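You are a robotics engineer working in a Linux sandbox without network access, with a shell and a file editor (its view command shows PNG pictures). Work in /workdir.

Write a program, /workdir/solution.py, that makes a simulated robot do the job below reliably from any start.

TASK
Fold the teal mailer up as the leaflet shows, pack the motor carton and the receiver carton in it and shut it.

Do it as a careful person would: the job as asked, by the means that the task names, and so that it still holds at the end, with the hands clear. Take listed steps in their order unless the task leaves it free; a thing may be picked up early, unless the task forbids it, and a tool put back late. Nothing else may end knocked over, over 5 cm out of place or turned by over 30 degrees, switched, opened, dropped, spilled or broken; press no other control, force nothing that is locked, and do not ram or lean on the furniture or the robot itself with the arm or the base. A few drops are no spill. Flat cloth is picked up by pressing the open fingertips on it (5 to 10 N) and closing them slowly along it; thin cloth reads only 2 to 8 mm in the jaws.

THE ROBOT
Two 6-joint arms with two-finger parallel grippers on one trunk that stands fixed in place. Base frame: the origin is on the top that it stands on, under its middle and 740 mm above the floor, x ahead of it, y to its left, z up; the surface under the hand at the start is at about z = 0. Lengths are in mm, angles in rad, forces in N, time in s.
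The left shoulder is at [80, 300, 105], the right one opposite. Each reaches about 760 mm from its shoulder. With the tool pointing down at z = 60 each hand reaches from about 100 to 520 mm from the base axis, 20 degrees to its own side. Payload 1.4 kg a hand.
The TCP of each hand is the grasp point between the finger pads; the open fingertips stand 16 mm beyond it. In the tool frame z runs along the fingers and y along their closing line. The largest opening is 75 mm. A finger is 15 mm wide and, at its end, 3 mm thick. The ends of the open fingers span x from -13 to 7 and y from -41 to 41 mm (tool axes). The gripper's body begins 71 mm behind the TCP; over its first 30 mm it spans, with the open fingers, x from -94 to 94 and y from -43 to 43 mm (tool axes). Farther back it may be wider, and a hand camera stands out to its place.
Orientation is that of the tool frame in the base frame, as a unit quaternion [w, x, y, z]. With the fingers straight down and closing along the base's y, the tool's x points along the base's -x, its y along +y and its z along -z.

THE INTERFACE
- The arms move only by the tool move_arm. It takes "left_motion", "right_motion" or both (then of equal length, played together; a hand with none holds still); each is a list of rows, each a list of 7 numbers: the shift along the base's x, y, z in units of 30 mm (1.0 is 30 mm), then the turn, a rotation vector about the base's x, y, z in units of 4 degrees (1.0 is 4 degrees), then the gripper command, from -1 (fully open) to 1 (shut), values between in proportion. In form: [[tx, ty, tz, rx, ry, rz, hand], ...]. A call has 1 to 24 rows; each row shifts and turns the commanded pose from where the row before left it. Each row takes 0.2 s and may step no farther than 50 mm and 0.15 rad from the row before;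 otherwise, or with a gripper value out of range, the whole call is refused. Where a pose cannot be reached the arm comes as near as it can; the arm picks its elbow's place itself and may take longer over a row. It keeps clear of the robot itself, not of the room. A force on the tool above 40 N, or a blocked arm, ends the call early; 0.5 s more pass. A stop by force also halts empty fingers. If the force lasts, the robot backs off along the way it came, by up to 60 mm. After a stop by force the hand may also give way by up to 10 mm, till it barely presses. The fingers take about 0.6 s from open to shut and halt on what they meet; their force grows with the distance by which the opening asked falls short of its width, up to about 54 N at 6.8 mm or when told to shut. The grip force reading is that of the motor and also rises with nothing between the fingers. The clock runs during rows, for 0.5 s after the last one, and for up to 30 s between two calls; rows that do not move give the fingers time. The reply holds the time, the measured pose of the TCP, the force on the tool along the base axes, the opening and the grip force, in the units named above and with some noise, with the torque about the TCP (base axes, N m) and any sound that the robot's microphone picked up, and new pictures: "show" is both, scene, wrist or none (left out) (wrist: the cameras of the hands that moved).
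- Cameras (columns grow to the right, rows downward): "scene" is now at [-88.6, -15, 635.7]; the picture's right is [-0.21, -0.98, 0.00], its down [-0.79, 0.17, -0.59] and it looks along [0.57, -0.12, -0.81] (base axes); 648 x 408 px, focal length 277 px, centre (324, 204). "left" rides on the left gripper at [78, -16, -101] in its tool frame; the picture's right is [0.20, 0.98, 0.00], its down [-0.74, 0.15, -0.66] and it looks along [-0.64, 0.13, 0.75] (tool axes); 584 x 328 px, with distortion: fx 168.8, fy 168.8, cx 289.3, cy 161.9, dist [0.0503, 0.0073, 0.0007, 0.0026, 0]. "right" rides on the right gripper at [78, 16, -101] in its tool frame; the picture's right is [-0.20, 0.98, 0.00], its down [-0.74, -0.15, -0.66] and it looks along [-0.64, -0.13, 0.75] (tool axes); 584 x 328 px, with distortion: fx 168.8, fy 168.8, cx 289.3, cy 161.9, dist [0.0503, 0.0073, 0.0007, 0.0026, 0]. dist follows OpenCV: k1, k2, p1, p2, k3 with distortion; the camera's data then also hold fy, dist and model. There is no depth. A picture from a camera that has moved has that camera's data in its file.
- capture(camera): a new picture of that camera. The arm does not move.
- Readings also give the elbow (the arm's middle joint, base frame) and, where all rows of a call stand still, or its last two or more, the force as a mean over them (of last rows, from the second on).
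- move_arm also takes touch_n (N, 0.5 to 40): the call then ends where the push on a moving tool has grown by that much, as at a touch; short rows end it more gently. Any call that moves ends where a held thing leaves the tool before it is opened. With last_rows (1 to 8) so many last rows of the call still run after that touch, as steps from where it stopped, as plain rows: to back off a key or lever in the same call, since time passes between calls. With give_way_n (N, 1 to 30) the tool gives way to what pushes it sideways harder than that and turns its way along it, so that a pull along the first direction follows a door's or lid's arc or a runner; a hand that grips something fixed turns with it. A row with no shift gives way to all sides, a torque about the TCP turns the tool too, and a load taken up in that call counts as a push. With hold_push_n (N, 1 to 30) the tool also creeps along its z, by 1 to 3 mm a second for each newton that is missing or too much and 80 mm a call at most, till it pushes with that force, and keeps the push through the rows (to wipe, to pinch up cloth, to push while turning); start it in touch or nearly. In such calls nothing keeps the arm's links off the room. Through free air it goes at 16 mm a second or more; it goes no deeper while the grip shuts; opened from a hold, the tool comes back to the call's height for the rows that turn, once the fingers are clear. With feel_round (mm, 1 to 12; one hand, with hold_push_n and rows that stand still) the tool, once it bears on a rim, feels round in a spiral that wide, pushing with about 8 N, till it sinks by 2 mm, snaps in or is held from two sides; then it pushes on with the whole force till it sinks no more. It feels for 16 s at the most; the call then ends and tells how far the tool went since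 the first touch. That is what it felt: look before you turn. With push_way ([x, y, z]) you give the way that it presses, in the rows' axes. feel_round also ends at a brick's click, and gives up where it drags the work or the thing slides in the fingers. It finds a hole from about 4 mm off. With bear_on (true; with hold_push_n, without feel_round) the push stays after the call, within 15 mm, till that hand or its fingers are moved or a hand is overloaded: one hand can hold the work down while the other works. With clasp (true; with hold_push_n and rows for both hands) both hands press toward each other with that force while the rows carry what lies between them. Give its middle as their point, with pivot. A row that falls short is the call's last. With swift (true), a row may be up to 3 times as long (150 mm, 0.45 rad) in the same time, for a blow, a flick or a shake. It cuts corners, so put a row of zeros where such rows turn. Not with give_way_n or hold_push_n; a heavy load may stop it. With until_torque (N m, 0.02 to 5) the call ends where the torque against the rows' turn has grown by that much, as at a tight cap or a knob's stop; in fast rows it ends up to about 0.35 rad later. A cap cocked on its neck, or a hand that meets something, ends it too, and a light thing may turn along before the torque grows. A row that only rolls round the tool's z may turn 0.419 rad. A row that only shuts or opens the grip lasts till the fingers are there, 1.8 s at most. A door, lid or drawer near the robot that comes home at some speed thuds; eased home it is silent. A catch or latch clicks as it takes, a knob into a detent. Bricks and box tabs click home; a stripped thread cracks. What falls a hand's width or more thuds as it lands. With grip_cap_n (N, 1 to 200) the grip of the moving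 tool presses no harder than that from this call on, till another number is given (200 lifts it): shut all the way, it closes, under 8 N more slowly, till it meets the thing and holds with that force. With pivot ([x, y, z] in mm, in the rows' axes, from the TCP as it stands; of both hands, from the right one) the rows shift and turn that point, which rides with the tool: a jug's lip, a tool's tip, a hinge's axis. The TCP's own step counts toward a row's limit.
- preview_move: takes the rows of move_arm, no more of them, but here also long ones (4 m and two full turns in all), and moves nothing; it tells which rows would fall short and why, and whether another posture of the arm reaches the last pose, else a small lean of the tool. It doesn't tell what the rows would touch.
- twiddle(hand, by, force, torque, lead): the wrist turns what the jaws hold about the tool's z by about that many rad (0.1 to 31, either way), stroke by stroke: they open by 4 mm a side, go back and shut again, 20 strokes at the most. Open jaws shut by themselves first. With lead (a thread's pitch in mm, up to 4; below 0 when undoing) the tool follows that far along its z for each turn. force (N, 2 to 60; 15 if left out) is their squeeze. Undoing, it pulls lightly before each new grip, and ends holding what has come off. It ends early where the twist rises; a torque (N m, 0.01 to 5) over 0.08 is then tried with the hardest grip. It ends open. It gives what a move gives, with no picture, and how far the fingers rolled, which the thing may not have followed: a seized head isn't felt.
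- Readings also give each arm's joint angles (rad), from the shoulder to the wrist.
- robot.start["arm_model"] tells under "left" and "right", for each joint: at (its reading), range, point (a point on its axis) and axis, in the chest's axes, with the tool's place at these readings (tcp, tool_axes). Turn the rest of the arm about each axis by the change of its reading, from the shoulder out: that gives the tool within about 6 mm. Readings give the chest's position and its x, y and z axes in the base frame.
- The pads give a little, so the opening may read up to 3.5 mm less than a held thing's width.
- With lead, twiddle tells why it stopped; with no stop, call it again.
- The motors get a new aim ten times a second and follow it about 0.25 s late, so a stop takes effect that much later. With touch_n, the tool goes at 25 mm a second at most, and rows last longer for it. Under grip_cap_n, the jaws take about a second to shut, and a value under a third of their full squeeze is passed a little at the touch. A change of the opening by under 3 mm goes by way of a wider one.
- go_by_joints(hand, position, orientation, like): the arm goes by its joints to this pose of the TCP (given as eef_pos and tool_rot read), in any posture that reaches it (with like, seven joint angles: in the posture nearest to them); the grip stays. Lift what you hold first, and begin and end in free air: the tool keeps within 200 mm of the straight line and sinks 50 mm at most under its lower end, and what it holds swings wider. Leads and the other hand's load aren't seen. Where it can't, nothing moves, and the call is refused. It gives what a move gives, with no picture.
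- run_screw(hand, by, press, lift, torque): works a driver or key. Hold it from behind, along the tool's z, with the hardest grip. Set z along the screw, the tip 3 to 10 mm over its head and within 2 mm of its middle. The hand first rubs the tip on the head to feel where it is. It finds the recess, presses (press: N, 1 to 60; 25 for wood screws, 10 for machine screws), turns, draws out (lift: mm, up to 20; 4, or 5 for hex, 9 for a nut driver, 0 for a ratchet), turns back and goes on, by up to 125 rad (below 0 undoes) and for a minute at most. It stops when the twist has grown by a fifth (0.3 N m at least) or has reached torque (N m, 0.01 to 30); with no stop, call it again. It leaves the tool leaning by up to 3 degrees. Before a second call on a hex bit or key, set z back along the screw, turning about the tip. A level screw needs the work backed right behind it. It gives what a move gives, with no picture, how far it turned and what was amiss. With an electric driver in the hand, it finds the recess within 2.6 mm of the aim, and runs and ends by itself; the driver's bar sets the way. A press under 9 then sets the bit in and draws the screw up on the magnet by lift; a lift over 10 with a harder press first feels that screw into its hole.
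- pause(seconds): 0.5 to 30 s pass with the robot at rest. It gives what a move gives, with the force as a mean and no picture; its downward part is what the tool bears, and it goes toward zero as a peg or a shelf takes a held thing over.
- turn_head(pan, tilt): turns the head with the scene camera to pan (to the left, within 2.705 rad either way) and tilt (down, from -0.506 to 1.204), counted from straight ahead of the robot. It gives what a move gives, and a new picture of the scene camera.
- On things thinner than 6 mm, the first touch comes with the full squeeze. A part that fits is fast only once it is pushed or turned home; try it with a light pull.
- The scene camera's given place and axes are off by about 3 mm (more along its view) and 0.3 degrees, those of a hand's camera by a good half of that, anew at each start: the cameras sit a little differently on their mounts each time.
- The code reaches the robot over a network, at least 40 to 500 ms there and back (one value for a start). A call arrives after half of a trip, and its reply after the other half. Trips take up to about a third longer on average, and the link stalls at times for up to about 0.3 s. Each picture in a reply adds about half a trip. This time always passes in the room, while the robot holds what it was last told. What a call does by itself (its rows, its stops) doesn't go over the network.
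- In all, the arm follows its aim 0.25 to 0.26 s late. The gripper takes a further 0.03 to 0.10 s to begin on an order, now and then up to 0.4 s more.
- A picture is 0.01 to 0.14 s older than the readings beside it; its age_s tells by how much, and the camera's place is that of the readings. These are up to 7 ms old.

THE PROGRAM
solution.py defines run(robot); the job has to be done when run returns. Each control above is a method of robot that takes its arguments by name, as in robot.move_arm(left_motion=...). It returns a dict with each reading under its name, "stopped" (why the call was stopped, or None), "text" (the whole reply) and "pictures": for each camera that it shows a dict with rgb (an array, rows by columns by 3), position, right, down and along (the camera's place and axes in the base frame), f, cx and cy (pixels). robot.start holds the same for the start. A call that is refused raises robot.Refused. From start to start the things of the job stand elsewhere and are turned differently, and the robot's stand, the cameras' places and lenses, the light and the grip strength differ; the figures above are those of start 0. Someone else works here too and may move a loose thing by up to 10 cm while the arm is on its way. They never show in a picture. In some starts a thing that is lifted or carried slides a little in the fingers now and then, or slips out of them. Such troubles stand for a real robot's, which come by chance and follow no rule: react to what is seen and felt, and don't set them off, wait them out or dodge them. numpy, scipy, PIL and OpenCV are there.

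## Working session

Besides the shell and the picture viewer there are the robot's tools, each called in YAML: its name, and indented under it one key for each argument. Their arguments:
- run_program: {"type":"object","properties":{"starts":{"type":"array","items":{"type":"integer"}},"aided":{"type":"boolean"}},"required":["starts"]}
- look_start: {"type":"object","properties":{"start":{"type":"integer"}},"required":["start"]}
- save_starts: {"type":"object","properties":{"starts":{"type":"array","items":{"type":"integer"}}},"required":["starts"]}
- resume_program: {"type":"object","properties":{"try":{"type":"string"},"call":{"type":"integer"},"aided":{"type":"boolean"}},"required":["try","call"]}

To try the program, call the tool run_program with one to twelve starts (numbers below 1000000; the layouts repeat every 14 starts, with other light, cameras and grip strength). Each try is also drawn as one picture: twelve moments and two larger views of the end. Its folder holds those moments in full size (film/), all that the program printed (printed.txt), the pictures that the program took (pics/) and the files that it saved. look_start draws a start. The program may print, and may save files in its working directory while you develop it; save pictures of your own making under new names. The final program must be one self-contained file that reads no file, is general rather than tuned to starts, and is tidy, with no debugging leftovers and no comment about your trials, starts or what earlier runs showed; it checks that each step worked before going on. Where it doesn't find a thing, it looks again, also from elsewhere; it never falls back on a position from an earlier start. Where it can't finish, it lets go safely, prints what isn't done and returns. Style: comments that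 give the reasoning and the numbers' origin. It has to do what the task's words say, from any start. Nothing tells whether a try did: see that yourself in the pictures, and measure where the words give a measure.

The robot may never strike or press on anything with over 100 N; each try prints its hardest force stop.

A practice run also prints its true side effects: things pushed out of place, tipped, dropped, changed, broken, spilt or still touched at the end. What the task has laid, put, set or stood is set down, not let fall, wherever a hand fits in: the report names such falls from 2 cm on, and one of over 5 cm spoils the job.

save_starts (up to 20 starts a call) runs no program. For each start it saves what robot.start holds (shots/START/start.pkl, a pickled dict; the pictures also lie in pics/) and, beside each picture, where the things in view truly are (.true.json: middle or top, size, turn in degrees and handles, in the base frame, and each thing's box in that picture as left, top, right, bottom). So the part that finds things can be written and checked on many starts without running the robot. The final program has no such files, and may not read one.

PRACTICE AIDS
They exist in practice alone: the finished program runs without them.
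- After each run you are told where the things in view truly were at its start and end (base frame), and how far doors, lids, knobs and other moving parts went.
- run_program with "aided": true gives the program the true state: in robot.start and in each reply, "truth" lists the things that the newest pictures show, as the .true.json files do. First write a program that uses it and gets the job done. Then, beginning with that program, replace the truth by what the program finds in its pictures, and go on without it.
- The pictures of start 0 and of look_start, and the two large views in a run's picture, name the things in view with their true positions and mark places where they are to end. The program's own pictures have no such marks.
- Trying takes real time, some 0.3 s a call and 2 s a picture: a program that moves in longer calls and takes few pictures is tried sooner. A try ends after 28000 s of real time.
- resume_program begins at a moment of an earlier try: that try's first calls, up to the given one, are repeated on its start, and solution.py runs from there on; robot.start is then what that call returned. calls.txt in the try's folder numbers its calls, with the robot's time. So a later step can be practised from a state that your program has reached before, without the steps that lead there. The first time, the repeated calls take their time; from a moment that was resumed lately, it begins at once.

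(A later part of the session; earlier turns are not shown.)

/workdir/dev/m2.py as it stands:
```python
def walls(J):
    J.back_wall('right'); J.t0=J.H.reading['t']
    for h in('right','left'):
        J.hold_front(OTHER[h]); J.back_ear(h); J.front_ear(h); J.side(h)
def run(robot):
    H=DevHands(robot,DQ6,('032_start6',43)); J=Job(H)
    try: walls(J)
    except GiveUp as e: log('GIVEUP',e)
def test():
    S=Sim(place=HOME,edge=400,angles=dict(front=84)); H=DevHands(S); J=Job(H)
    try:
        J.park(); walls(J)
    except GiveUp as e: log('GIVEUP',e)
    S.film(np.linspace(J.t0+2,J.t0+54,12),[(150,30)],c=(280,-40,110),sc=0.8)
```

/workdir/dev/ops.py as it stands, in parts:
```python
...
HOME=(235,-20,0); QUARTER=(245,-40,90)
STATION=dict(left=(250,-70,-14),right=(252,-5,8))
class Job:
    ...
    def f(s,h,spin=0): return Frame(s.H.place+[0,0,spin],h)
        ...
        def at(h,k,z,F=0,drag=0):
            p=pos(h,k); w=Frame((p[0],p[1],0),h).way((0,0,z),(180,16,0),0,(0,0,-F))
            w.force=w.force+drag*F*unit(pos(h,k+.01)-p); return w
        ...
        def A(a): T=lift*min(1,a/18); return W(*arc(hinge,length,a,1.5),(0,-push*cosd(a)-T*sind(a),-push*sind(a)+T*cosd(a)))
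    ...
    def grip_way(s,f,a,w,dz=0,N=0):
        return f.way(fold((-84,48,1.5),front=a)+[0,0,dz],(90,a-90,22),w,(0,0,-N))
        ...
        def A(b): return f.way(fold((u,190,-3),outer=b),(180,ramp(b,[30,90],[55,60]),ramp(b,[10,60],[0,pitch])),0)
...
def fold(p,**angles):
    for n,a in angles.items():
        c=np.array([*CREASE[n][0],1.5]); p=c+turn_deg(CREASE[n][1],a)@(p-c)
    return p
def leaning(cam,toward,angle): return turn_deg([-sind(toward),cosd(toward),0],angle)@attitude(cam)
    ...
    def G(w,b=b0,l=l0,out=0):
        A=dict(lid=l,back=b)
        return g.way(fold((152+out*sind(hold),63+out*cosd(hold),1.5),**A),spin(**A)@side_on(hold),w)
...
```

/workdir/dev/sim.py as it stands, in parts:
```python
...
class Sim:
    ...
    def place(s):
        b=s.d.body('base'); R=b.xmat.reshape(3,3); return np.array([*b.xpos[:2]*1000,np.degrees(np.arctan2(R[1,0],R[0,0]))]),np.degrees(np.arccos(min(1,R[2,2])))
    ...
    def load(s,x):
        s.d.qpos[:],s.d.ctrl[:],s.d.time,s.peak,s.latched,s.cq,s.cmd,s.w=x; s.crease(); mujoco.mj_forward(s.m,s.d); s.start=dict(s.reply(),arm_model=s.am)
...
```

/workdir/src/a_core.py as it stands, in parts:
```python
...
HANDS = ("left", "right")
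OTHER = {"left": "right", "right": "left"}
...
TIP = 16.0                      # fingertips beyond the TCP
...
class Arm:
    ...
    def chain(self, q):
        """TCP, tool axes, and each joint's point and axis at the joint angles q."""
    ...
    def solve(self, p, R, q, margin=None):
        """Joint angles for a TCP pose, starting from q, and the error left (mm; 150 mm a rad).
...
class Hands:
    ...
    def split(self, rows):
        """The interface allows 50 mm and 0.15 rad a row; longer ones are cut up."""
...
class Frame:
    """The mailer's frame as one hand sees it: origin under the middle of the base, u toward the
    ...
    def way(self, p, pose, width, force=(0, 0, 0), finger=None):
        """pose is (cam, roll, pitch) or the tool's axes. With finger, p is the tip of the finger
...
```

```bash
cd /workdir/dev; cat sim.py; cat rs.py; cat mk.sh; cat l.sh; cat fake.py; cat t.py; cat m1.py
```

```text
import os,sys,pickle,numpy as np,mujoco,cv2
from scipy.spatial import ConvexHull
from scipy.spatial.transform import Rotation as Rot
sys.path.insert(0,'/workdir/src')
from a_core import Arm,turn,turn_between,JOINTS
# box frame here: u toward lid, v left.  name:(parent,hinge point,axis,polygon)
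def panels():
    P={}
    rect=lambda u0,u1,v0,v1:[(u0,v0),(u1,v0),(u1,v1),(u0,v1)]
    P['base']=(None,(0,0),None,rect(-49,49,-83,83),0)
    P['front']=('base',(-49,0),(0,1,0),rect(-109.5,-49,-80,80),160)
    P['back']=('base',(49,0),(0,-1,0),rect(49,110,-80,80),160)
    P['lid']=('back',(110,0),(0,-1,0),rect(110,203.5,-72.5,72.5),145)
    h=[(203.5,67.3),(238,67),(247,64),(253.5,58.5),(257.5,51),(259,42)]
    P['tuck']=('lid',(203.5,0),(0,-1,0),h+[(u,-v) for u,v in h[::-1]],134)
    for n,s in(('L',1),('R',-1)):
        m=lambda pts:[(u,s*v) for u,v in pts]
        ear=[(52,80),(107.3,80),(106.5,100.5),(91.5,124.3),(57,124.3),(52.5,120)]
        P[n+'fe']=('front',(0,s*79.7),(s,0,0),m([(-u,v) for u,v in ear]),55)
        P[n+'be']=('back',(0,s*79.7),(s,0,0),m(ear),55)
        P[n+'out']=('base',(0,s*83.3),(s,0,0),m(rect(-49.8,49.8,83.3,144.3)),98)
        P[n+'top']=(n+'out',(0,s*144.3),(s,0,0),m(rect(-45.8,45.8,144.3,151)),92)
        P[n+'in']=(n+'top',(0,s*151),(s,0,0),m([(-45.8,151),(45.8,151),(42.8,209.8),(-42.8,209.8)]),92)
        P[n+'wing']=('lid',(0,s*71.4),(s,0,0),m([(113,71.5),(115,80.8),(118.6,90.5),(125.3,100.5),(132.6,108.5),(146.6,119.8),(154.3,124),(179,124),(197.5,72.5)]),85)
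    return P
PAN=panels()
MY=1.1; MU=0.38
f3=lambda v:' '.join(f'{x/1000:.6f}' for x in np.ravel(v))
def cyl(a,b,r,n=10):
    a=np.array(a,float);b=np.array(b,float);d=b-a;d/=np.linalg.norm(d);e=np.cross(d,[.3,.5,.8]);e/=np.linalg.norm(e);f=np.cross(d,e)
    return np.array([p+r*(np.cos(t)*e+np.sin(t)*f) for p in(a,b) for t in np.arange(n)*2*np.pi/n])
def box(x0,x1,y0,y1,z0,z1): return np.array([(x,y,z) for x in(x0,x1) for y in(y0,y1) for z in(z0,z1)],float)
SEC=[(15.5,-4,3,3),(0,-13,7,6),(-15,-28,7,11),(-30,-48,8,17),(-45,-88,8,23),(-65,-90,10,25)]
class Sim:
    class Refused(Exception): pass
    def __init__(s,place=(230,0,0),edge=305,cartons=((220,330,0),(220,-380,0)),err=None,start=6,angles=None):
        d0=pickle.load(open(f'/workdir/shots/{start}/start.pkl','rb')); s.am=d0['arm_model']
        s.arm={h:Arm(s.am[h],np.array([0,0,105.])) for h in('left','right')}
        s.err=err or {h:np.zeros(6) for h in s.arm}
        s.mesh={}; A=[]
        def G(name,V,col,extra=''):
            s.mesh[name]=(np.array(V,float),col); A.append(f'<mesh name="{name}" vertex="{f3(V)}"/>')
            return f'<geom name="{name}" type="mesh" mesh="{name}" {extra}/>'
        W=G('table',box(-300,edge,-700,450,-30,0),(190,205,210),'friction="1" contype="1" conaffinity="14"').replace('type="mesh" mesh="table"',f'type="box" pos="{f3([edge/2-150,-125,-15])}" size="{f3([edge/2+150,575,15])}"')+G('pole',cyl((0,0,40),(0,0,500),20),(120,90,90),'contype="1" conaffinity="14"')
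        act=''
        for h,a in s.arm.items():
            ct='contype="2" conaffinity="13"' if h=='left' else 'contype="4" conaffinity="11"'
            T=lambda V:a.tcp+np.asarray(V,float)@a.R.T; pt,ax=a.points,a.axes; sg=-1 if h=='left' else 1
            out=-a.R[:,0]; k=(70,70,70); wh=(225,225,225)
            geo=[[('l1',cyl(pt[0]*[1,1,0]+[0,0,25],pt[1]+[-10,0,30],48),k)],[('l2',cyl(pt[1],pt[2],33),wh)],[('l3',cyl(pt[2]+[0,0,50],pt[3],26),wh),('el',cyl(pt[2]+[0,-40,20],pt[2]+[0,40,20],55),k)],
             [('l4',cyl(pt[3]-ax[3]*40,pt[3]+ax[3]*40,32),k),('m5',cyl(T([-72,0,-175]),T([-132,0,-175]),36),k)],[('m6',cyl(T([-44,0,-143]),T([-44,0,-200]),29),k)],
             [('body',cyl(T([-44,0,-80]),T([-44,0,-143]),29),k),('rail',T(box(-92,12,-43,43,-83,-65)),k),('mot',T(box(-90,-70,-18,18,-106,-83)),k),('stalk',cyl(T([-20,0,-119]),T([85,16*sg,-114]),7,6),k),('cam',T(cyl([78,16*sg,-101],[96,19*sg,-122],19,6)),k)]]
            x=''
            for i in range(6):
                x+=f'<body name="{h}{i}" gravcomp="1"><inertial pos="{f3(pt[min(i+1,5)])}" mass="{[.5,1,1,.4,.4,.5][i]}" diaginertia=".002 .002 .002"/><joint name="{h}{i}" pos="{f3(pt[i])}" axis="{f3(ax[i]*1000)}" ref="{a.at[i]}" armature="{[.03,.03,.03,.004,.004,.004][i]}" damping="{[5,5,5,1,1,1][i]}" frictionloss="{[.35,.84,.9,.11,.087,.05][i]}" solreffriction="0.004 1" solimpfriction="0.99 0.999 0.001"/>'
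                for n,V,c in geo[i]: x+=G(h+'_'+n,V,c,ct)
                act+=f'<position name="{h}{i}" joint="{h}{i}" kp="{[80,80,80,10,10,10][i]}"/>'
            for n,y in(('a',1),('b',-1)):
                x+=f'<body name="{h}f{n}" gravcomp="1"><inertial pos="{f3(a.tcp)}" mass=".1" diaginertia="1e-4 1e-4 1e-4"/><joint name="{h}f{n}" type="slide" axis="{f3(a.R[:,1]*y*1000)}" armature="0.5" damping="120"/>'
                for j in range(5):
                    V=[(xx,y*yy,z-(1.5 if j==0 and z>10 else 0)) for z,x0,x1,t in SEC[j:j+2] for xx in(x0,x1) for yy in(1.0 if j==0 else 1.6,t+0.6)]
                    x+=G(f'{h}_f{n}{j}',T(V),(60,60,60),ct+' friction="0.3"')
                x+=G(f'{h}_pad{n}',T([(xx,y*yy,z) for z,x0,x1 in((15.7,-4,3),(-20,-22,7)) for xx in(x0,x1) for yy in(0,2.5)]),(30,30,140),ct+' friction="1.1" priority="2" condim="4"').replace(f'type="mesh" mesh="{h}_pad{n}"',f'type="box" pos="{f3(T([-0.5,y*1.5,4]))}" xyaxes="{f3(a.R.T[:2]*1000)}" size="{f3([4.5,1.5,11.7])}"')+'</body>'
                act+=f'<position name="{h}f{n}" joint="{h}f{n}" kp="16000" forcerange="-30 30"/>'
            W+=x+'</body>'*6
        def pan(n):
            par,hp,axis,poly,wid=PAN[n]; V=[(u,v,z) for u,v in poly for z in(0,3)]
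            x=f'<body name="{n}"'+(f' pos="{f3([place[0],place[1],0])}" euler="0 0 {np.radians(place[2])}"><freejoint name="box"/>' if par is None else f'><joint name="{n}" pos="{f3([*hp,1.5])}" axis="{f3(np.array(axis)*1000)}" range="-1.6 3.08" armature="5e-5" damping="{wid*1.5e-5}" frictionloss="{0.05*MY*wid/1000}"/>')
            g=G(n,V,(150,160,30),f'density="170" friction="{MU}" priority="1" contype="8" conaffinity="15"')
            if n in('base','front','back','lid') or n[1:] in('out','top'): V=np.array(V); g=g.replace(f'type="mesh" mesh="{n}"',f'type="box" pos="{f3(V.mean(0))}" size="{f3(np.ptp(V,axis=0)/2)}"')
            x+=g
            return x+''.join(pan(c) for c in PAN if PAN[c][0]==n)+'</body>'
        W+=pan('base')
        for n,c,sz,col in(('receiver',cartons[0],(35,23,17),(200,90,30)),('motor',cartons[1],(31,22,20),(40,120,240))):
            W+=f'<body name="{n}" pos="{f3([c[0],c[1],c[3] if len(c)>3 else 0])}" euler="0 0 {np.radians(c[2])}"><freejoint/>'+G(n,box(-sz[0],sz[0],-sz[1],sz[1],0,sz[2]),col,'mass="0.04" friction="0.4" priority="1" contype="8" conaffinity="15"')+'</body>'
        ex=''.join(f'<exclude body1="{n}out" body2="{n}in"/>' for n in 'LR')
        eq=''.join(f'<joint joint1="{h}fa" joint2="{h}fb" solref="0.004 1"/>' for h in s.arm)
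        xml=f'<mujoco><compiler angle="radian"/><option timestep="0.002" integrator="implicitfast" cone="elliptic" impratio="20"><flag multiccd="enable"/></option><default><geom solref="0.006 1" solimp="0.95 0.99 0.001"/></default><asset>{"".join(A)}</asset><worldbody>{W}</worldbody><contact>{ex}</contact><equality>{eq}</equality><actuator>{act}</actuator></mujoco>'
        s.m=m=mujoco.MjModel.from_xml_string(xml); s.d=d=mujoco.MjData(m); j=m.joint('box').dofadr[0]; m.dof_armature[j:j+6]=[.1,.1,.1,4e-4,4e-4,4e-4]; mujoco.mj_setConst(m,d)
        s.hn=[n for n in PAN if PAN[n][0]]; s.hj=np.array([m.joint(n).id for n in s.hn]); s.hq=m.jnt_qposadr[s.hj]; s.My=np.array([MY*PAN[n][4]/1000 for n in s.hn]); s.peak=np.zeros(len(s.hn)); s.low=np.zeros(len(s.hn))
        for n,a in (angles or {}).items(): i=s.hn.index(n); d.qpos[s.hq[i]]=np.radians(a); s.peak[i]=np.radians(a+7)/0.615
        s.qa={h:[m.joint(f'{h}{i}').qposadr[0] for i in range(6)] for h in s.arm}; s.ua={h:[m.actuator(f'{h}{i}').id for i in range(6)] for h in s.arm}
        s.cq={}; s.cmd={}; s.w={}
        for h,a in s.arm.items():
            s.cq[h]=a.at.copy(); s.cmd[h]=a.pose(a.at); s.w[h]=75.; d.qpos[s.qa[h]]=a.at+s.err[h]; d.ctrl[s.ua[h]]=a.at+s.err[h]
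            for n in 'ab': d.joint(f'{h}f{n}').qpos=.0375; d.actuator(f'{h}f{n}').ctrl=.0375
        s.faces={}
        for n,(V,c) in s.mesh.items():
            Hh=ConvexHull(V); fs={}
            for sim,e in zip(Hh.simplices,Hh.equations): fs.setdefault(tuple(np.round(e,2)),set()).update(sim)
            out=[]
            for e,idx in fs.items():
                idx=list(idx); nrm=np.array(e[:3]); Q=V[idx]-V[idx].mean(0); a=Q[0]/np.linalg.norm(Q[0]); out.append((np.array(idx)[np.argsort(np.arctan2(Q@np.cross(nrm,a),Q@a))],nrm))
            s.faces[n]=out
        s.gn=[m.geom(i).name for i in range(m.ngeom)]; s.frames=[]; s.touch={}; s.latched={'L':False,'R':False}; s.cap=54
        s.advance(0.3,{}); s.start=dict(s.reply(),arm_model=s.am)
    def crease(s):
        q=s.d.qpos[s.hq]; s.peak=np.maximum(s.peak,q); y=np.radians(15)
        rest=np.clip(np.minimum(s.peak-y,0.615*s.peak-0.122),0,9); k=s.My/np.maximum(s.peak-rest,y)
        s.m.jnt_stiffness[s.hj]=k; s.m.qpos_spring[s.hq]=rest
        for n in 'LR':
            i=[s.hn.index(n+x) for x in('out','top','in')]
            if not s.latched[n] and abs(q[i[0]]-1.57)<.15 and q[i[1]]+q[i[2]]>3.06: s.latched[n]=True; s.touch['click '+n]=1
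            if s.latched[n]: s.m.jnt_stiffness[s.hj[i]]=2; s.m.qpos_spring[s.hq[i]]=1.571
    def advance(s,T,tg):
        d=s.d; n=int(T/0.01+.5); u0=d.ctrl.copy(); u1=u0.copy(); f=np.zeros(6)
        for h,q in tg.items(): u1[s.ua[h]]=q+s.err[h]
        for i in range(n):
            for h in s.arm:
                d.ctrl[s.ua[h]]=(u0+(u1-u0)*(i+1)/n)[s.ua[h]]
                for c in 'ab': a=d.actuator(f'{h}f{c}'); a.ctrl+=np.clip((s.w[h]/2000 if s.w[h]>0.1 else -.0034)-a.ctrl,-.000625,.000625)
            s.crease(); mujoco.mj_step(s.m,d,5)
            if i%5==4:
                F={}
                for j,(a,b) in enumerate(d.contact.geom):
                    a,b=sorted((s.gn[a],s.gn[b]),key=lambda x:'_' not in x)
                    if '_' in a:
                        mujoco.mj_contactForce(s.m,d,j,f); k=(a[0]+a[a.index('_'):]).replace('pada','pad').replace('padb','pad').replace('_fa','_f').replace('_fb','_f')+'/'+b; F[k]=F.get(k,0)+f[0]
                for k,v in F.items(): s.touch[k]=max(s.touch.get(k,0),v)
    def place(s):
        b=s.d.body('base'); R=b.xmat.reshape(3,3); return np.array([*b.xpos[:2]*1000,np.degrees(np.arctan2(R[1,0],R[0,0]))]),np.degrees(np.arccos(min(1,R[2,2])))
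    def angles(s): return dict(zip(s.hn,np.degrees(s.d.qpos[s.hq])))
    def reply(s):
        r={'stopped':None,'text':'','t':s.d.time,'chest position':[0,0,105.],'pictures':{}}
        for h,a in s.arm.items():
            q=s.d.qpos[s.qa[h]]-s.err[h]; p,R=a.pose(q); x,y,z,w=Rot.from_matrix(R).as_quat()
            r.update({h+'_eef_pos':p,h+'_tool_rot':[w,x,y,z],h+'_joint angles':[q[0],q[1],0,*q[2:]],h+'_width':max(0,round(2000*s.d.joint(h+'fa').qpos[0],1))})
        return r
    def move_arm(s,left_motion=None,right_motion=None,grip_cap_n=None,**kw):
        M={h:v for h,v in(('left',left_motion),('right',right_motion)) if v}
        for h in M:
            if grip_cap_n:
                for c in 'ab': s.m.actuator(f'{h}f{c}').forcerange=np.array([-1,1])*min(54,grip_cap_n)
        for i in range(len(next(iter(M.values())))):
            for h,rows in M.items():
                r=np.array(rows[i]); p,R=s.cmd[h]; s.cmd[h]=(p+30*r[:3],turn(np.radians(4*r[3:6]))@R); s.cq[h]=s.arm[h].solve(*s.cmd[h],s.cq[h])[0]; s.w[h]=(1-r[6])*37.5
            s.advance(0.2,{h:s.cq[h] for h in M}); s.snap()
        s.advance(0.3,{}); s.snap(); return s.reply()
    def turn_head(s,**k): return s.reply()
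    def capture(s,**k): return s.reply()
    def pause(s,seconds): s.advance(seconds,{}); return s.reply()
    def snap(s): s.frames.append((s.d.time,s.d.xpos.copy()*1000,s.d.xmat.copy()))
    def save(s): return (s.d.qpos.copy(),s.d.ctrl.copy(),s.d.time,s.peak.copy(),dict(s.latched),dict(s.cq),dict(s.cmd),dict(s.w))
    def load(s,x):
        s.d.qpos[:],s.d.ctrl[:],s.d.time,s.peak,s.latched,s.cq,s.cmd,s.w=x; s.crease(); mujoco.mj_forward(s.m,s.d); s.start=dict(s.reply(),arm_model=s.am)
    def render(s,fr,az,el,c=(230,0,70),sc=1.0,size=(380,300),hide=()):
        t,xp,xm=fr; al=-np.array([np.cos(np.radians(el))*np.cos(np.radians(az)),np.cos(np.radians(el))*np.sin(np.radians(az)),np.sin(np.radians(el))]); ri=np.array([-np.sin(np.radians(az)),np.cos(np.radians(az)),0]); dn=np.cross(al,ri); C=np.array([ri,dn,al])
        w,h=size; im=np.full((h,w,3),255,np.uint8); Z=np.full((h,w),1e9); L=np.array([-.4,.3,.85])
        for n,(V,col) in s.mesh.items():
            if n=='pole' or n[-3:] in('_l1','_l2','_el','_l3') or any(n.startswith(x) for x in hide): continue
            b=s.m.geom(n).bodyid[0]; R=xm[b].reshape(3,3); X=(V@R.T+xp[b]-c)@C.T*sc+[w/2,h/2,0]
            for idx,nr in s.faces[n]:
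                nw=R@nr; nc=C@nw
                if nc[2]>-0.02: continue
                Q=X[idx]; x0,y0=np.maximum(np.floor(Q[:,:2].min(0)).astype(int),0); x1,y1=np.minimum(np.ceil(Q[:,:2].max(0)).astype(int)+1,[w,h])
                if x1<=x0 or y1<=y0: continue
                mk=np.zeros((y1-y0,x1-x0),np.uint8); pts=np.round((Q[:,:2]-[x0,y0])*16).astype(np.int32); cv2.fillConvexPoly(mk,pts,1,8,4); cv2.polylines(mk,[pts],True,2,1,8,4)
                yy,xx=np.mgrid[y0:y1,x0:x1]; z=np.clip(Q[0,2]-(nc[0]*(xx-Q[0,0])+nc[1]*(yy-Q[0,1]))/nc[2],Q[:,2].min(),Q[:,2].max()); k=(mk>0)&(z<Z[y0:y1,x0:x1]); Z[y0:y1,x0:x1][k]=z[k]
                cc=np.clip(np.array(col)*(0.85+0.35*(nw@L))+25,0,255); im[y0:y1,x0:x1][k]=cc; im[y0:y1,x0:x1][k&(mk==2)]=cc*0.6
        cv2.putText(im,f'{t:.1f}',(2,12),0,0.45,(0,0,255),1); return im
    def film(s,times,views,out='/workdir/tmp/m.png',cols=4,**k):
        T=np.array([f[0] for f in s.frames]); ims=[s.render(s.frames[np.abs(T-t).argmin()],*v,**k) for t in times for v in views]
        ims+=[ims[0]*0]*(-len(ims)%cols); cv2.imwrite(out,np.vstack([np.hstack(ims[i:i+cols]) for i in range(0,len(ims),cols)]))
if __name__=='__main__':
    import time
    s=Sim(); t=time.time(); s.move_arm(left_motion=[[-.3,-.7,0,0,0,0,1]]*10); print(time.time()-t,s.place(),s.angles(),s.touch); s.film([2.6],[(180,40),(90,5)],cols=2,sc=0.8)
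# run a built program on the replica: python3 rs.py files...  (the last defines test(Sim))
import sys
src=''.join(open(f).read() for f in sys.argv[1:] if f.endswith('.py')); ARGS=[a for a in sys.argv[1:] if not a.endswith('.py')]
open('/workdir/tmp/built.py','w').write(src)
from sim import Sim
exec(compile(src,'/workdir/tmp/built.py','exec')); LOG[0]=sys.stdout; test()
#!/bin/bash
cd /workdir/dev; cat "$@" > /workdir/solution.py; python3 -m py_compile /workdir/solution.py
#!/bin/bash
# latest run: log and montage.  l.sh [pattern] [cols] [scale] [tail]
R=$(ls -d /workdir/runs/* | tail -1); echo $R; cat $R/log.txt
if [ -n "$1" ]; then python3 /workdir/dev/mont.py /workdir/tmp/m.png ${2:-3} ${3:-0.8} $(ls $R/pics/*.png | grep -E "$1" | tail -${4:-9}); fi
class Fake:
    """kinematics only: records joint margins of all way points"""
    sim=True
    def __init__(s,place,angles):
        d=pickle.load(open('/workdir/shots/6/start.pkl','rb')); s.arm={h:Arm(d['arm_model'][h],np.array([0,0,105.])) for h in HANDS}
        s.place=np.array(place,float); s.A=angles; s.goal={h:Frame(HOME,h).way((-20,235,110),(150,20,10),0) for h in HANDS}
        s.q={h:s.arm[h].solve(g.tip-TIP*g.R[:,2],g.R,s.arm[h].at)[0] for h,g in s.goal.items()}; s.lo=np.full(6,9.); s.ey=-999; s.pole=999; s.miss=0; s.reading={}
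    def go(s,moves,*a,**k):
        for h,ws in moves.items():
            A=s.arm[h]
            for w in (ws if isinstance(ws,list) else [ws]):
                g=s.goal[h]=w.after(s.goal[h]); q,m=A.solve(g.tip-TIP*g.R[:,2],g.R,s.q[h]); s.q[h]=q; s.miss=max(s.miss,m)
                s.lo=np.minimum(s.lo,np.minimum(q-A.limits[:,0],A.limits[:,1]-q)); P=A.chain(q)[2]
                if h=='left': s.ey=max(s.ey,P[2][1])
                cam=g.tip+g.R@[95,0,-130]
                s.pole=min(s.pole,*(np.hypot(*p[:2])-r for p,r in((P[3],45),(P[4],45),(P[5],35),(cam,20))))
    def tip(s,h): return s.goal[h].tip
    def angles(s): return s.A
    def look(s): pass
    def report(s): pass
    def __str__(s): return f'miss {s.miss:.0f} margin {np.degrees(s.lo).round(0)} elbow {s.ey:.0f} pole {s.pole:.0f}'
import mujoco
def test():
    S=Sim(place=(249,-68,-14),edge=400,angles=TRAY)
    j=S.m.joint('back').dofadr[0]
    for T in(0.03,0.06,0.1,0.15):
        S.d.qfrc_applied[j]=T; S.advance(1,{}); print(T,S.angles()['back'])
        f=np.zeros(6); C={}
        for i,(a,b) in enumerate(S.d.contact.geom):
            mujoco.mj_contactForce(S.m,S.d,i,f); C[S.gn[a]+'/'+S.gn[b]]=round(C.get(S.gn[a]+'/'+S.gn[b],0)+f[0],2)
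        print(C)
def flaps(J):
    J.hold_front('right',2,(232,-50,8)); J.let_go('right'); J.park(); J.t0=J.H.reading['t']
    J.tuck('right'); J.park(); J.t1=J.H.reading['t']
    J.hold_front('left',10,(235,-10,-18),92); J.wing('right'); J.park(['right']); J.let_go('left'); J.park()
    J.hold_front('right',10,(235,-60,6),92); J.wing('left'); J.park(['left']); J.let_go('right'); J.park()
def run(robot):
    H=DevHands(robot,DQ6,('046_start6',144)); J=Job(H)
    try:
        J.reseat('left'); flaps(J); H.look()
    except GiveUp as e: log('GIVEUP',e)
def test():
    S=Sim(place=(249,-68,-14),edge=400,angles=TRAY); H=DevHands(S); J=Job(H)
    try:
        J.park(); flaps(J)
    except GiveUp as e: log('GIVEUP',e)
    S.film(np.linspace(J.t0+2,J.t0+34,12),[(150,30)],c=(280,-40,110),sc=0.8)
```

```bash
cd /workdir/dev; cat flat.py; cat mont.py; ls ../runs; ls ../runs/047_start6 ../runs/047_start6/film; ls ../pics; python3 -c "
import json
for t in json.load(open('../shots/6/pics/000_scene.true.json')) if True else []: print(t)
" 2>&1 | head -50
```

```text
import numpy as np,cv2
from scipy.ndimage import map_coordinates
from scipy.optimize import least_squares
from scipy.spatial.transform import Rotation as Rot
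def rv(v): return Rot.from_rotvec(v).as_matrix()
HALF=[(99,0),(100.4,5.2),(104.3,9.1),(109.5,10.5),(109.5,80),(107.3,80),(106,99),(91.5,124.3),(57,124.3),(52.5,120),(52,80),(49.8,83),(49.8,144.3),(45.8,144.3),(42.8,209.8),(0,209.8),
(-42.8,209.8),(-45.8,144.3),(-49.8,144.3),(-49.8,83),(-52,80),(-52.5,120),(-57,124.3),(-91.5,124.3),(-106,99),(-107.3,80),(-110,80),(-110,72),(-113,71.5),(-115,80.8),(-118.6,90.5),(-125.3,100.5),(-132.6,108.5),(-146.6,119.8),(-154.3,124),(-179,124),(-197.5,72.5),(-204,72.5),(-204,67.3),(-238,67),(-247,64),(-253.5,58.5),(-257.5,51),(-259,42),(-259,0)]
SKIP={9,10,11,18,19,20,26,27,4,12,17,36,37}
def samples(step=6):
    P=[];N=[];I=[]
    for s in(1,-1):
        for i in range(len(HALF)-1):
            if i in SKIP and i not in (9,11,18,20): continue
            a=np.array(HALF[i])*[1,s]; b=np.array(HALF[i+1])*[1,s]
            if i in(9,20): continue
            if i==11: a=np.array([49.8,127*s])
            if i==18: b=np.array([-49.8,127*s])
            if i==14: b=np.array([12,209.8*s])
            if i==15: a=np.array([-12,209.8*s])
            L=np.linalg.norm(b-a); t=(b-a)/L; n=max(1,int(L/step))
            for k in range(n): P.append([*(a+(b-a)*(k+.5)/n),3]); N.append([t[1]*s,-t[0]*s,0]); I.append(i)
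    return np.array(P),np.array(N),np.array(I)
def proj(c,Rc,pc,P):
    d=(P-pc)@Rc; z=np.maximum(d[:,2],1e-3); x=d[:,0]/z; y=d[:,1]/z
    if 'dist' in c:
        k1,k2,p1,p2,k3=c['dist']; r2=x*x+y*y; g=1+k1*r2+k2*r2*r2
        x,y=x*g+2*p1*x*y+p2*(r2+2*x*x),y*g+p1*(r2+2*y*y)+2*p2*x*y
    return np.stack([c['cx']+c['f']*x,c['cy']+c['f']*y],-1)+OFF
OFF=-0.5
def camR(c):
    R=np.column_stack([c['right'],c['down'],c['along']]); U,_,V=np.linalg.svd(R); return U@V
def maps(rgb):
    f=cv2.GaussianBlur(rgb.astype(np.float32),(0,0),0.6)
    return f[...,1]-f[...,0],f[...,1]
def find(c,M,Rc,pc,P,N,rad):
    C,G=M
    a=proj(c,Rc,pc,P); n0=proj(c,Rc,pc,P+N*0.5)-a; t=proj(c,Rc,pc,P+np.cross([0,0,1],N)*0.5)-a
    t/=np.linalg.norm(t,axis=1)[:,None]+1e-9; n=np.c_[t[:,1],-t[:,0]]; n*=np.sign((n*n0).sum(1))[:,None]
    s=np.arange(-rad-3,rad+3.01,0.5)
    X=a[:,None]+n[:,None]*s[None,:,None]
    h,w=C.shape
    ins=(X[...,0]>1)&(X[...,0]<w-2)&(X[...,1]>1)&(X[...,1]<h-2)
    cc=map_coordinates(C,[X[...,1],X[...,0]],order=1,mode='nearest'); gg=map_coordinates(G,[X[...,1],X[...,0]],order=1,mode='nearest')
    te=cc/(2*gg-cc+8)
    k=np.arange(6,len(s)-6)
    g=cc[:,k-2]-cc[:,k+2]
    ok=(te[:,k-5]>0.16)&(te[:,k+6]<0.08)&(gg[:,k+6]>0.75*gg[:,k-5])&ins[:,k-6]&ins[:,k+6]
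    sc=np.where(ok,g/(gg[:,k-5]+5)*np.exp(-0.5*(s[k]/rad)**2),-1)
    j=sc.argmax(1); i=np.arange(len(P)); good=sc[i,j]>0.08
    kk=k[j]; gm=lambda o:cc[i,kk+o-2]-cc[i,kk+o+2]
    den=gm(-1)-2*gm(0)+gm(1); off=np.clip(np.where(den<-1e-6,0.5*(gm(-1)-gm(1))/np.minimum(den,-1e-6),0),-1,1)
    q=a+n*(s[kk]+0.5*off)[:,None]
    good&=((P-pc)@Rc[:,2]>30)&(np.linalg.norm(n0,axis=1)>0.1)
    return good,q,n
def fitcam(c,P,N,rads=(25,18,12,7,4,3,3)):
    M=maps(c['rgb']); R0=camR(c); p0=np.array(c['position']); x=np.zeros(6)
    for rad in rads:
        g,q,n=find(c,M,rv(x[3:]/200)@R0,p0+x[:3],P,N,rad)
        f=lambda x:np.r_[((proj(c,rv(x[3:]/200)@R0,p0+x[:3],P[g])-q[g])*n[g]).sum(1),x*(0.3 if rad>10 else 0.02)]
        r=least_squares(f,x,loss='soft_l1' if rad>5 else 'cauchy',f_scale=max(0.5,rad/6)); x=r.x
    e=r.fun[:-6]
    return rv(x[3:]/200)@R0,p0+x[:3],x,e,g,q,n
import cv2,numpy as np,sys,glob
# usage: mont.py out cols scale files...
out=sys.argv[1]; cols=int(sys.argv[2]); sc=float(sys.argv[3]); fs=sys.argv[4:]
ims=[]
for f in fs:
    im=cv2.imread(f); im=cv2.resize(im,None,fx=sc,fy=sc,interpolation=cv2.INTER_CUBIC if sc>1 else cv2.INTER_AREA)
    cv2.putText(im,f.split('/')[-1][:-4],(3,14),0,0.5,(0,255,255),1); ims.append(im)
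h=max(i.shape[0] for i in ims); w=max(i.shape[1] for i in ims)
rows=(len(ims)+cols-1)//cols
M=np.zeros((rows*h,cols*w,3),np.uint8)
for k,im in enumerate(ims): M[k//cols*h:k//cols*h+im.shape[0],k%cols*w:k%cols*w+im.shape[1]]=im
cv2.imwrite(out,M)
002_start1
003_start4
004_start4
005_start4
006_start6
007_start6
008_start6
009_start6
010_start6
011_start6
012_start6
013_start6
014_start6
015_start6
016_start6
017_start6
018_start6
019_start6
020_start6
021_start6
022_start6
023_start6
024_start6
025_start6
026_start6
027_start6
028_start6
029_start6
030_start6
031_start6
032_start6
033_start6
034_start6
035_start6
036_start6
037_start6
038_start6
039_start6
040_start6
041_start6
042_start6
043_start6
044_start6
045_start6
046_start6
047_start6
../runs/047_start6:
calls.txt
film
film.png
hist.pkl
log.txt
look155.pkl
look163.pkl
look165.pkl
look172.pkl
look176.pkl
pics
printed.txt
solution.py

../runs/047_start6/film:
00_253s.png
01_267s.png
02_298s.png
03_315s.png
04_332s.png
05_350s.png
06_375s.png
07_397s.png
08_398s.png
09_401s.png
10_434s.png
11_439s.png
time_s
things
```

```bash
cd /workdir/dev; time python3 rs.py ../src/a_core.py devkit.py ops.py m2.py > /workdir/tmp/o.txt 2>&1; grep -v '^#' /workdir/tmp/o.txt | cut -c1-200 | head -90
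```

```text
     [235. -20.  -0.] tilt 0 front=84 | 
     [235. -20.  -0.] tilt 0  | 
     [235. -20.   0.] tilt 0  | l_pad/base:21
     [235.  -20.1  -0. ] tilt 0  | l_pad/base:22
     [235.1 -20.1   0. ] tilt 0 back=67 lid=12 tuck=4 | l_pad/base:22 r_f2/tuck:2
     [235.1 -20.1   0. ] tilt 0 back=33 lid=-0 tuck=0 | l_pad/base:22 r_f2/tuck:1
     [235.1 -20.1   0. ] tilt 0  | l_pad/base:22 r_f2/tuck:0
     [235.1 -20.1   0. ] tilt 0  | r_f2/tuck:0
     [235.1 -20.1   0. ] tilt 0  | r_f2/tuck:0
     [235.1 -20.2   0. ] tilt 0  | r_f2/tuck:0 l_pad/Lout:21
     [233.4 -20.3  -0.6] tilt 2 back=124 lid=10 Lout=2 Ltop=2 | l_pad/Lout:22 r_f2/tuck:1 r_f1/tuck:1 r_f0/tuck:1 r_pad/tuck:1
     [233.4 -20.3  -0.6] tilt 0 back=139 lid=2 Lbe=-6 Lout=-0 Rbe=-6 | l_pad/Lout:22 r_pad/tuck:2 r_pad/lid:7
     [233.3 -20.3  -0.6] tilt 0 back=149 Lbe=-19 Rbe=-19 | l_pad/Lout:22 r_pad/lid:15
     [233.3 -20.2  -0.6] tilt 0 back=84 lid=-0 Lbe=-0 Rbe=-0 | l_pad/Lout:22 r_pad/lid:15 r_pad/back:6
     [233.3 -20.3  -0.6] tilt 0 Ltop=-0 | l_pad/Lout:22
     [233.3 -20.3  -0.6] tilt 0  | 
     [232.4 -20.6  -0.7] tilt 0  | l_pad/front:60
     [250.9  -5.1   7.6] tilt 0  | l_pad/front:60
     [250.9  -5.    7.6] tilt 0  | l_pad/front:60
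     [258.2   5.8  14.2] tilt 0 back=93 Rbe=113 Rwing=-2 | l_pad/front:61 r_f1/Rbe:1 r_f0/Rbe:2 r_pad/Rbe:2 r_rail/Rwing:2 r_f3/Rwing:1 r_f4/Rwing:1
     [253.5   1.7  10.4] tilt 0 back=85 Rbe=63 Rwing=-0 | l_pad/front:60 r_rail/Rwing:0 r_f3/Rwing:1 r_f4/Rwing:1 r_pad/Rbe:2
     [253.4   1.7  10.2] tilt 0  | l_pad/front:60
     [254.    2.7  10.6] tilt 0 Rfe=146 | l_pad/front:60 r_f0/Rfe:2 r_pad/Rfe:3
     [253.4   2.3  10.1] tilt 0 back=83 Rfe=85 | l_pad/front:60 r_pad/Rfe:2 r_rail/Rwing:0
     [253.6  -4.    8.9] tilt 13 front=71 | l_pad/front:60
     [252.4   1.1   9.7] tilt 11 front=73 Rout=2 | l_pad/front:60 r_f1/Rin:1
     [253.4   1.1   9.6] tilt 0 front=84 Rout=9 Rtop=5 Rin=5 | l_pad/front:60 r_f1/Rin:1
     [252.7   0.8   9.1] tilt 0 back=76 Rfe=88 Rbe=87 Rout=84 Rtop=7 | l_pad/front:60 r_f1/Rin:1 r_pad/Rin:1
     [252.7   0.9   9.1] tilt 0 back=79 Rout=86 Rtop=9 Rin=8 | l_pad/front:60 r_pad/Rin:2
     [254.2   3.4  10.3] tilt 0 Rfe=90 Rbe=90 Rout=91 Rtop=51 Rin=13 | l_pad/front:60 r_pad/Rin:2 r_pad/Rout:7
     [254.1   3.5  10.3] tilt 0 Rtop=85 Rin=25 | l_pad/front:60 r_pad/Rin:3 r_pad/Rout:6
     [254.1   3.6  10.3] tilt 0 back=81 | l_pad/front:60 r_pad/Rin:2 r_pad/Rout:2
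     [254.1   3.7  10.3] tilt 0 Rtop=87 | r_pad/Rin:2 r_pad/Rout:2
     [253.   11.3  10. ] tilt 0 back=83 Rtop=93 Rin=71 | r_pad/Rin:4 r_pad/Rout:7
     [253.1   4.6  10.4] tilt 0 Rtop=90 Rin=90 | r_pad/Rin:4 r_pad/Rout:3 click R:1
     [253.    2.2  10.5] tilt 0  | r_pad/Rin:4 r_pad/Rout:4
grip None
     [253.    2.1  10.5] tilt 0  | r_pad/Rin:3 r_pad/Rout:2
     [253.    2.1  10.5] tilt 0  | r_pad/Rtop:18
     [252.9   2.5  10.4] tilt 0  | r_pad/Rtop:18
     [252.3   2.8  10.5] tilt 0  | r_pad/front:60
     [246.4 -70.5 -13.5] tilt 0  | r_pad/front:60
     [246.3 -70.7 -13.5] tilt 0  | r_pad/front:60
     [251.6 -82.2 -19.5] tilt 0 back=92 Lbe=113 | r_pad/front:61 l_f1/Lbe:1 l_f0/Lbe:2 l_pad/Lbe:2 l_rail/Lwing:1 l_f3/Lwing:1 l_f4/Lwing:1
     [247.2 -77.7 -15.5] tilt 0 back=89 Lbe=63 | l_rail/Lwing:0 l_pad/Lbe:2 l_f3/Lwing:1 l_f4/Lwing:1 r_pad/front:60
     [247.  -77.6 -15.4] tilt 0  | r_pad/front:60
     [247.7 -79.3 -16. ] tilt 0 back=83 Lfe=145 | r_pad/front:60 l_f0/Lfe:2 l_pad/Lfe:3 l_rail/Lwing:0
     [247.1 -78.9 -15.5] tilt 0 Lfe=84 | l_pad/Lfe:2 r_pad/front:60 l_rail/Lwing:1
     [250.9 -69.8 -14.5] tilt 2  | r_pad/front:60
     [250.3 -71.4 -14.8] tilt 2  | r_pad/front:60 l_f2/Lin:1
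     [248.5 -74.6 -14.9] tilt 0 Lout=10 Ltop=6 Lin=6 | l_f2/Lin:1 r_pad/front:60 l_f1/Lin:1
     [247.9 -74.4 -14.5] tilt 1 Lfe=88 Lbe=88 Lout=86 | l_f1/Lin:1 r_pad/front:60 l_pad/Lin:2
     [247.8 -74.5 -14.5] tilt 0 Ltop=9 Lin=8 | l_pad/Lin:2 r_pad/front:60
     [249.3 -77.8 -16. ] tilt 0 Lfe=90 Lbe=90 Lout=91 Ltop=52 Lin=13 | l_pad/Lin:2 r_pad/front:60 l_pad/Lout:5
     [249.2 -78.  -16. ] tilt 0 Ltop=92 Lin=15 | l_pad/Lout:8 l_pad/Lin:4 r_pad/front:60
     [249.  -78.7 -16. ] tilt 0  | l_pad/Lout:2 l_pad/Lin:3 r_pad/front:60
     [248.9 -78.9 -16. ] tilt 0  | l_pad/Lout:2 l_pad/Lin:3
     [246.4 -88.2 -15.8] tilt 0 Lout=89 Ltop=95 Lin=68 | l_pad/Lout:7 l_pad/Lin:5
     [247.6 -83.4 -15.7] tilt 1 Ltop=90 Lin=90 | l_pad/Lout:4 l_pad/Lin:4 click L:1
     [247.6 -79.6 -15.9] tilt 0  | l_pad/Lout:5 l_pad/Lin:4
grip None
     [247.6 -79.5 -15.9] tilt 0  | l_pad/Lout:2 l_pad/Lin:3
     [247.6 -79.5 -15.9] tilt 0  | l_pad/Ltop:17
     [247.5 -79.9 -15.9] tilt 0  | l_pad/Ltop:17
real	0m16.923s
user	0m16.923s
sys	0m0.079s
```

View /workdir/runs/047_start6/film.png

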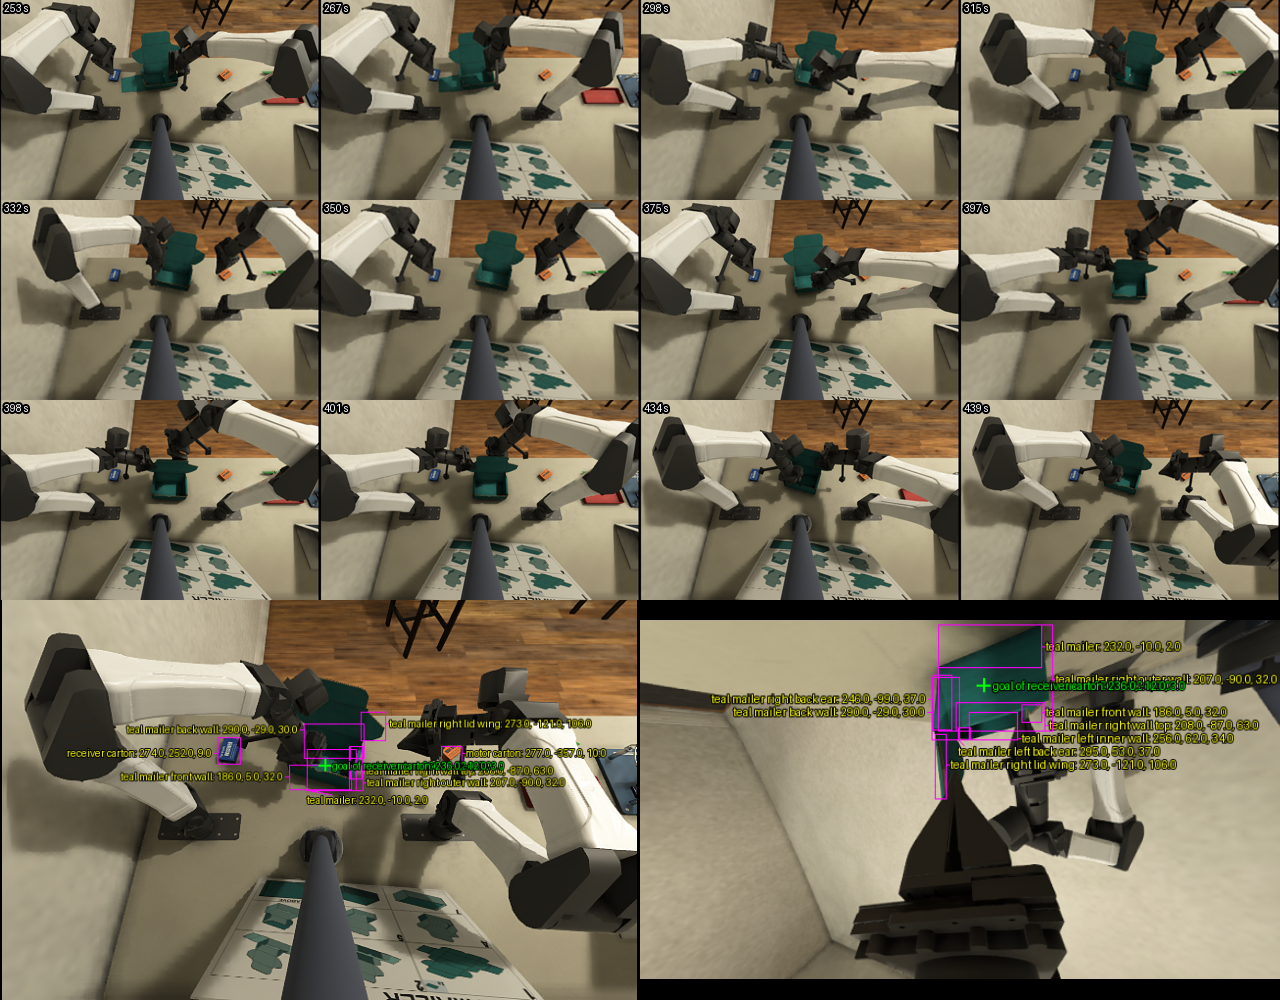

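```bash
cd /workdir/dev; cat > clr.py <<'EOF'
import mujoco
class Clr:
    """static clearance of a hand from the mailer, table, pole and other hand, and joint margins"""
    def __init__(s,edge=400):
        s.S=S=Sim(place=HOME,edge=edge,cartons=((100,600,0),(100,-600,0))); s.m,s.d=S.m,S.d; s.q={}
        s.G={h:[i for i,n in enumerate(S.gn) if n.startswith(h+'_')] for h in HANDS}
        s.P=[i for i,n in enumerate(S.gn) if '_' not in n and n not in('receiver','motor')]
        for h in HANDS: s.q[h]=S.arm[h].at.copy(); s.put(h,Frame(HOME,h).way((-20,235,110),(150,20,10),0)); 
        s.q0={h:s.q[h].copy() for h in HANDS}
    def box(s,place,**A):
        j=s.m.joint('box').qposadr[0]; y=np.radians(place[2]); s.d.qpos[j:j+7]=[place[0]/1000,place[1]/1000,0,np.cos(y/2),0,0,np.sin(y/2)]
        for n,i in zip(s.S.hn,s.S.hq): s.d.qpos[i]=np.radians(A.get(n,0))
    def put(s,h,w,q=None):
        a=s.S.arm[h]; q,miss=a.solve(w.tip-TIP*w.R[:,2],w.R,s.q[h] if q is None else q); s.q[h]=q; s.d.qpos[s.S.qa[h]]=q
        for n in 'ab': s.d.joint(f'{h}f{n}').qpos=w.width/2000
        mg=np.degrees(np.minimum(q-a.limits[:,0],a.limits[:,1]-q))
        return (mg.min() if miss<1 else -99),int(mg.argmin())+1,a.chain(q)[2][2][1]
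    def dist(s,h,skip=(),tip=('pad','f0'),far=25):
        mujoco.mj_kinematics(s.m,s.d); gn=s.S.gn; best=(far,''); X=s.d.geom_xpos; r=s.m.geom_rbound
        for i in s.G[h]:
            n=gn[i].split('_')[1]; n=n[:3] if n.startswith('pad') else 'f'+n[2] if n[:2] in('fa','fb') else n
            if n in('l1','l2'): continue
            for j in s.P+s.G[OTHER[h]]:
                if n in tip and gn[j] in skip: continue
                if np.linalg.norm(X[i]-X[j])>r[i]+r[j]+far/1000: continue
                x=mujoco.mj_geomDistance(s.m,s.d,i,j,far/1000,None)*1000
                if n in('pad','f0','f1'): x=x*2.5 if x>0 else x
                if x<best[0]: best=(x,n+'/'+gn[j])
        return best
EOF
cat > t.py <<'EOF'
import itertools
def test():
    C=Clr()
    for h in('right',):
      pl=STATION[h]; f=Frame(pl,h); o=OTHER[h]; J=Job(None); n=h[0].upper()
      C.put(o,J.grip_way(Frame(pl,o),84,3))
      for e,b in((0,85),(45,92),(90,88),(125,80),(156,72)):
        res=[]
        for cam,lean,tow in itertools.product(range(10,250,20),range(20,76,10),range(60,181,15)):
            R=leaning(cam,tow,lean)
            C.box(pl,front=84,back=b,**{n+'be':e}); p=fold((49+20,79.7+35,-4),ear=e,back=b)
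            mg,j,ey=C.put(h,f.way(p,R,0),C.q0[h])
            if mg<3: continue
            d=C.dist(h,(n+'be',),('pad','f0','f1') if e<100 else ('pad',)); res.append((round(min(d[0],mg*2),1),cam,lean,tow,d[1],round(mg),j))
        res.sort(reverse=True); print(e,len(res)); [print('  ',r) for r in res[:10]]
EOF
time python3 rs.py ../src/a_core.py devkit.py ops.py clr.py t.py
```

```text
0 500
   (12.1, 110, 60, 75, 'f2/Rbe', 22, 4)
   (11.8, 170, 60, 90, 'f2/Rbe', 28, 5)
   (11.3, 170, 50, 60, 'f2/Rbe', 10, 4)
   (11.0, 110, 50, 60, 'f2/Rbe', 10, 4)
   (10.8, 150, 50, 60, 'f2/Rbe', 10, 4)
   (10.5, 210, 60, 120, 'f2/Rbe', 25, 3)
   (10.5, 170, 60, 135, 'f2/Rbe', 15, 3)
   (10.2, 190, 50, 60, 'f3/table', 11, 4)
   (9.8, 210, 40, 60, 'f2/Rbe', 18, 4)
   (9.7, 130, 50, 75, 'f2/Rbe', 27, 4)
45 496
   (21.0, 150, 60, 75, 'rail/Rin', 27, 4)
   (15.1, 170, 50, 75, 'rail/Rwing', 32, 4)
   (14.9, 190, 50, 90, 'f2/Rbe', 38, 5)
   (14.4, 170, 50, 90, 'f2/Rbe', 38, 5)
   (13.2, 190, 50, 75, 'rail/table', 33, 4)
   (12.9, 210, 60, 120, 'f2/Rbe', 18, 3)
   (12.4, 170, 50, 105, 'f2/Rbe', 38, 3)
   (11.6, 210, 60, 135, 'f2/Rbe', 8, 3)
   (11.2, 150, 50, 60, 'rail/Rwing', 15, 4)
   (11.0, 110, 60, 60, 'f2/Rwing', 6, 4)
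90 520
   (16.7, 210, 50, 120, 'f2/Rbe', 22, 3)
   (16.0, 70, 50, 105, 'f2/Rbe', 24, 3)
   (14.6, 210, 50, 105, 'rail/Rwing', 32, 3)
   (12.1, 70, 40, 120, 'f2/Rbe', 25, 3)
   (11.6, 230, 40, 135, 'f2/Rbe', 22, 3)
   (10.3, 50, 50, 105, 'f3/Rfe', 20, 3)
   (9.3, 110, 50, 135, 'f4/Rfe', 17, 3)
   (9.0, 110, 40, 150, 'rail/Rfe', 28, 3)
   (8.4, 70, 30, 135, 'f2/Rbe', 33, 3)
   (8.3, 70, 30, 120, 'f2/Rbe', 35, 3)
125 542
   (10.1, 210, 60, 120, 'f0/Rbe', 16, 3)
   (8.1, 230, 50, 105, 'f0/Rbe', 30, 3)
   (8.0, 50, 50, 105, 'f0/Rbe', 23, 3)
   (6.8, 70, 50, 120, 'f0/Rbe', 19, 3)
   (6.5, 90, 50, 120, 'f0/Rbe', 22, 3)
   (5.8, 50, 40, 105, 'f0/Rbe', 27, 6)
   (5.4, 170, 50, 150, 'f0/Rbe', 21, 3)
   (4.2, 110, 50, 105, 'rail/Rwing', 33, 3)
   (4.1, 70, 40, 105, 'f0/Rbe', 35, 3)
   (3.6, 190, 40, 165, 'f0/Rbe', 33, 3)
156 561
   (10.0, 170, 50, 150, 'f0/Rbe', 25, 3)
   (9.8, 150, 50, 150, 'f0/Rbe', 27, 3)
   (9.3, 190, 50, 150, 'f0/Rbe', 23, 3)
   (8.2, 90, 50, 120, 'f0/Rbe', 26, 3)
   (8.0, 150, 50, 135, 'f0/Rbe', 26, 3)
   (7.9, 230, 50, 135, 'f0/Rbe', 18, 3)
   (7.0, 70, 50, 120, 'f0/Rbe', 22, 3)
   (6.7, 110, 50, 120, 'f0/Rbe', 28, 3)
   (5.9, 130, 40, 135, 'f0/Rbe', 37, 3)
   (4.9, 230, 40, 135, 'rail/Rwing', 28, 3)
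real	0m13.039s
user	0m12.958s
sys	0m0.105s
```

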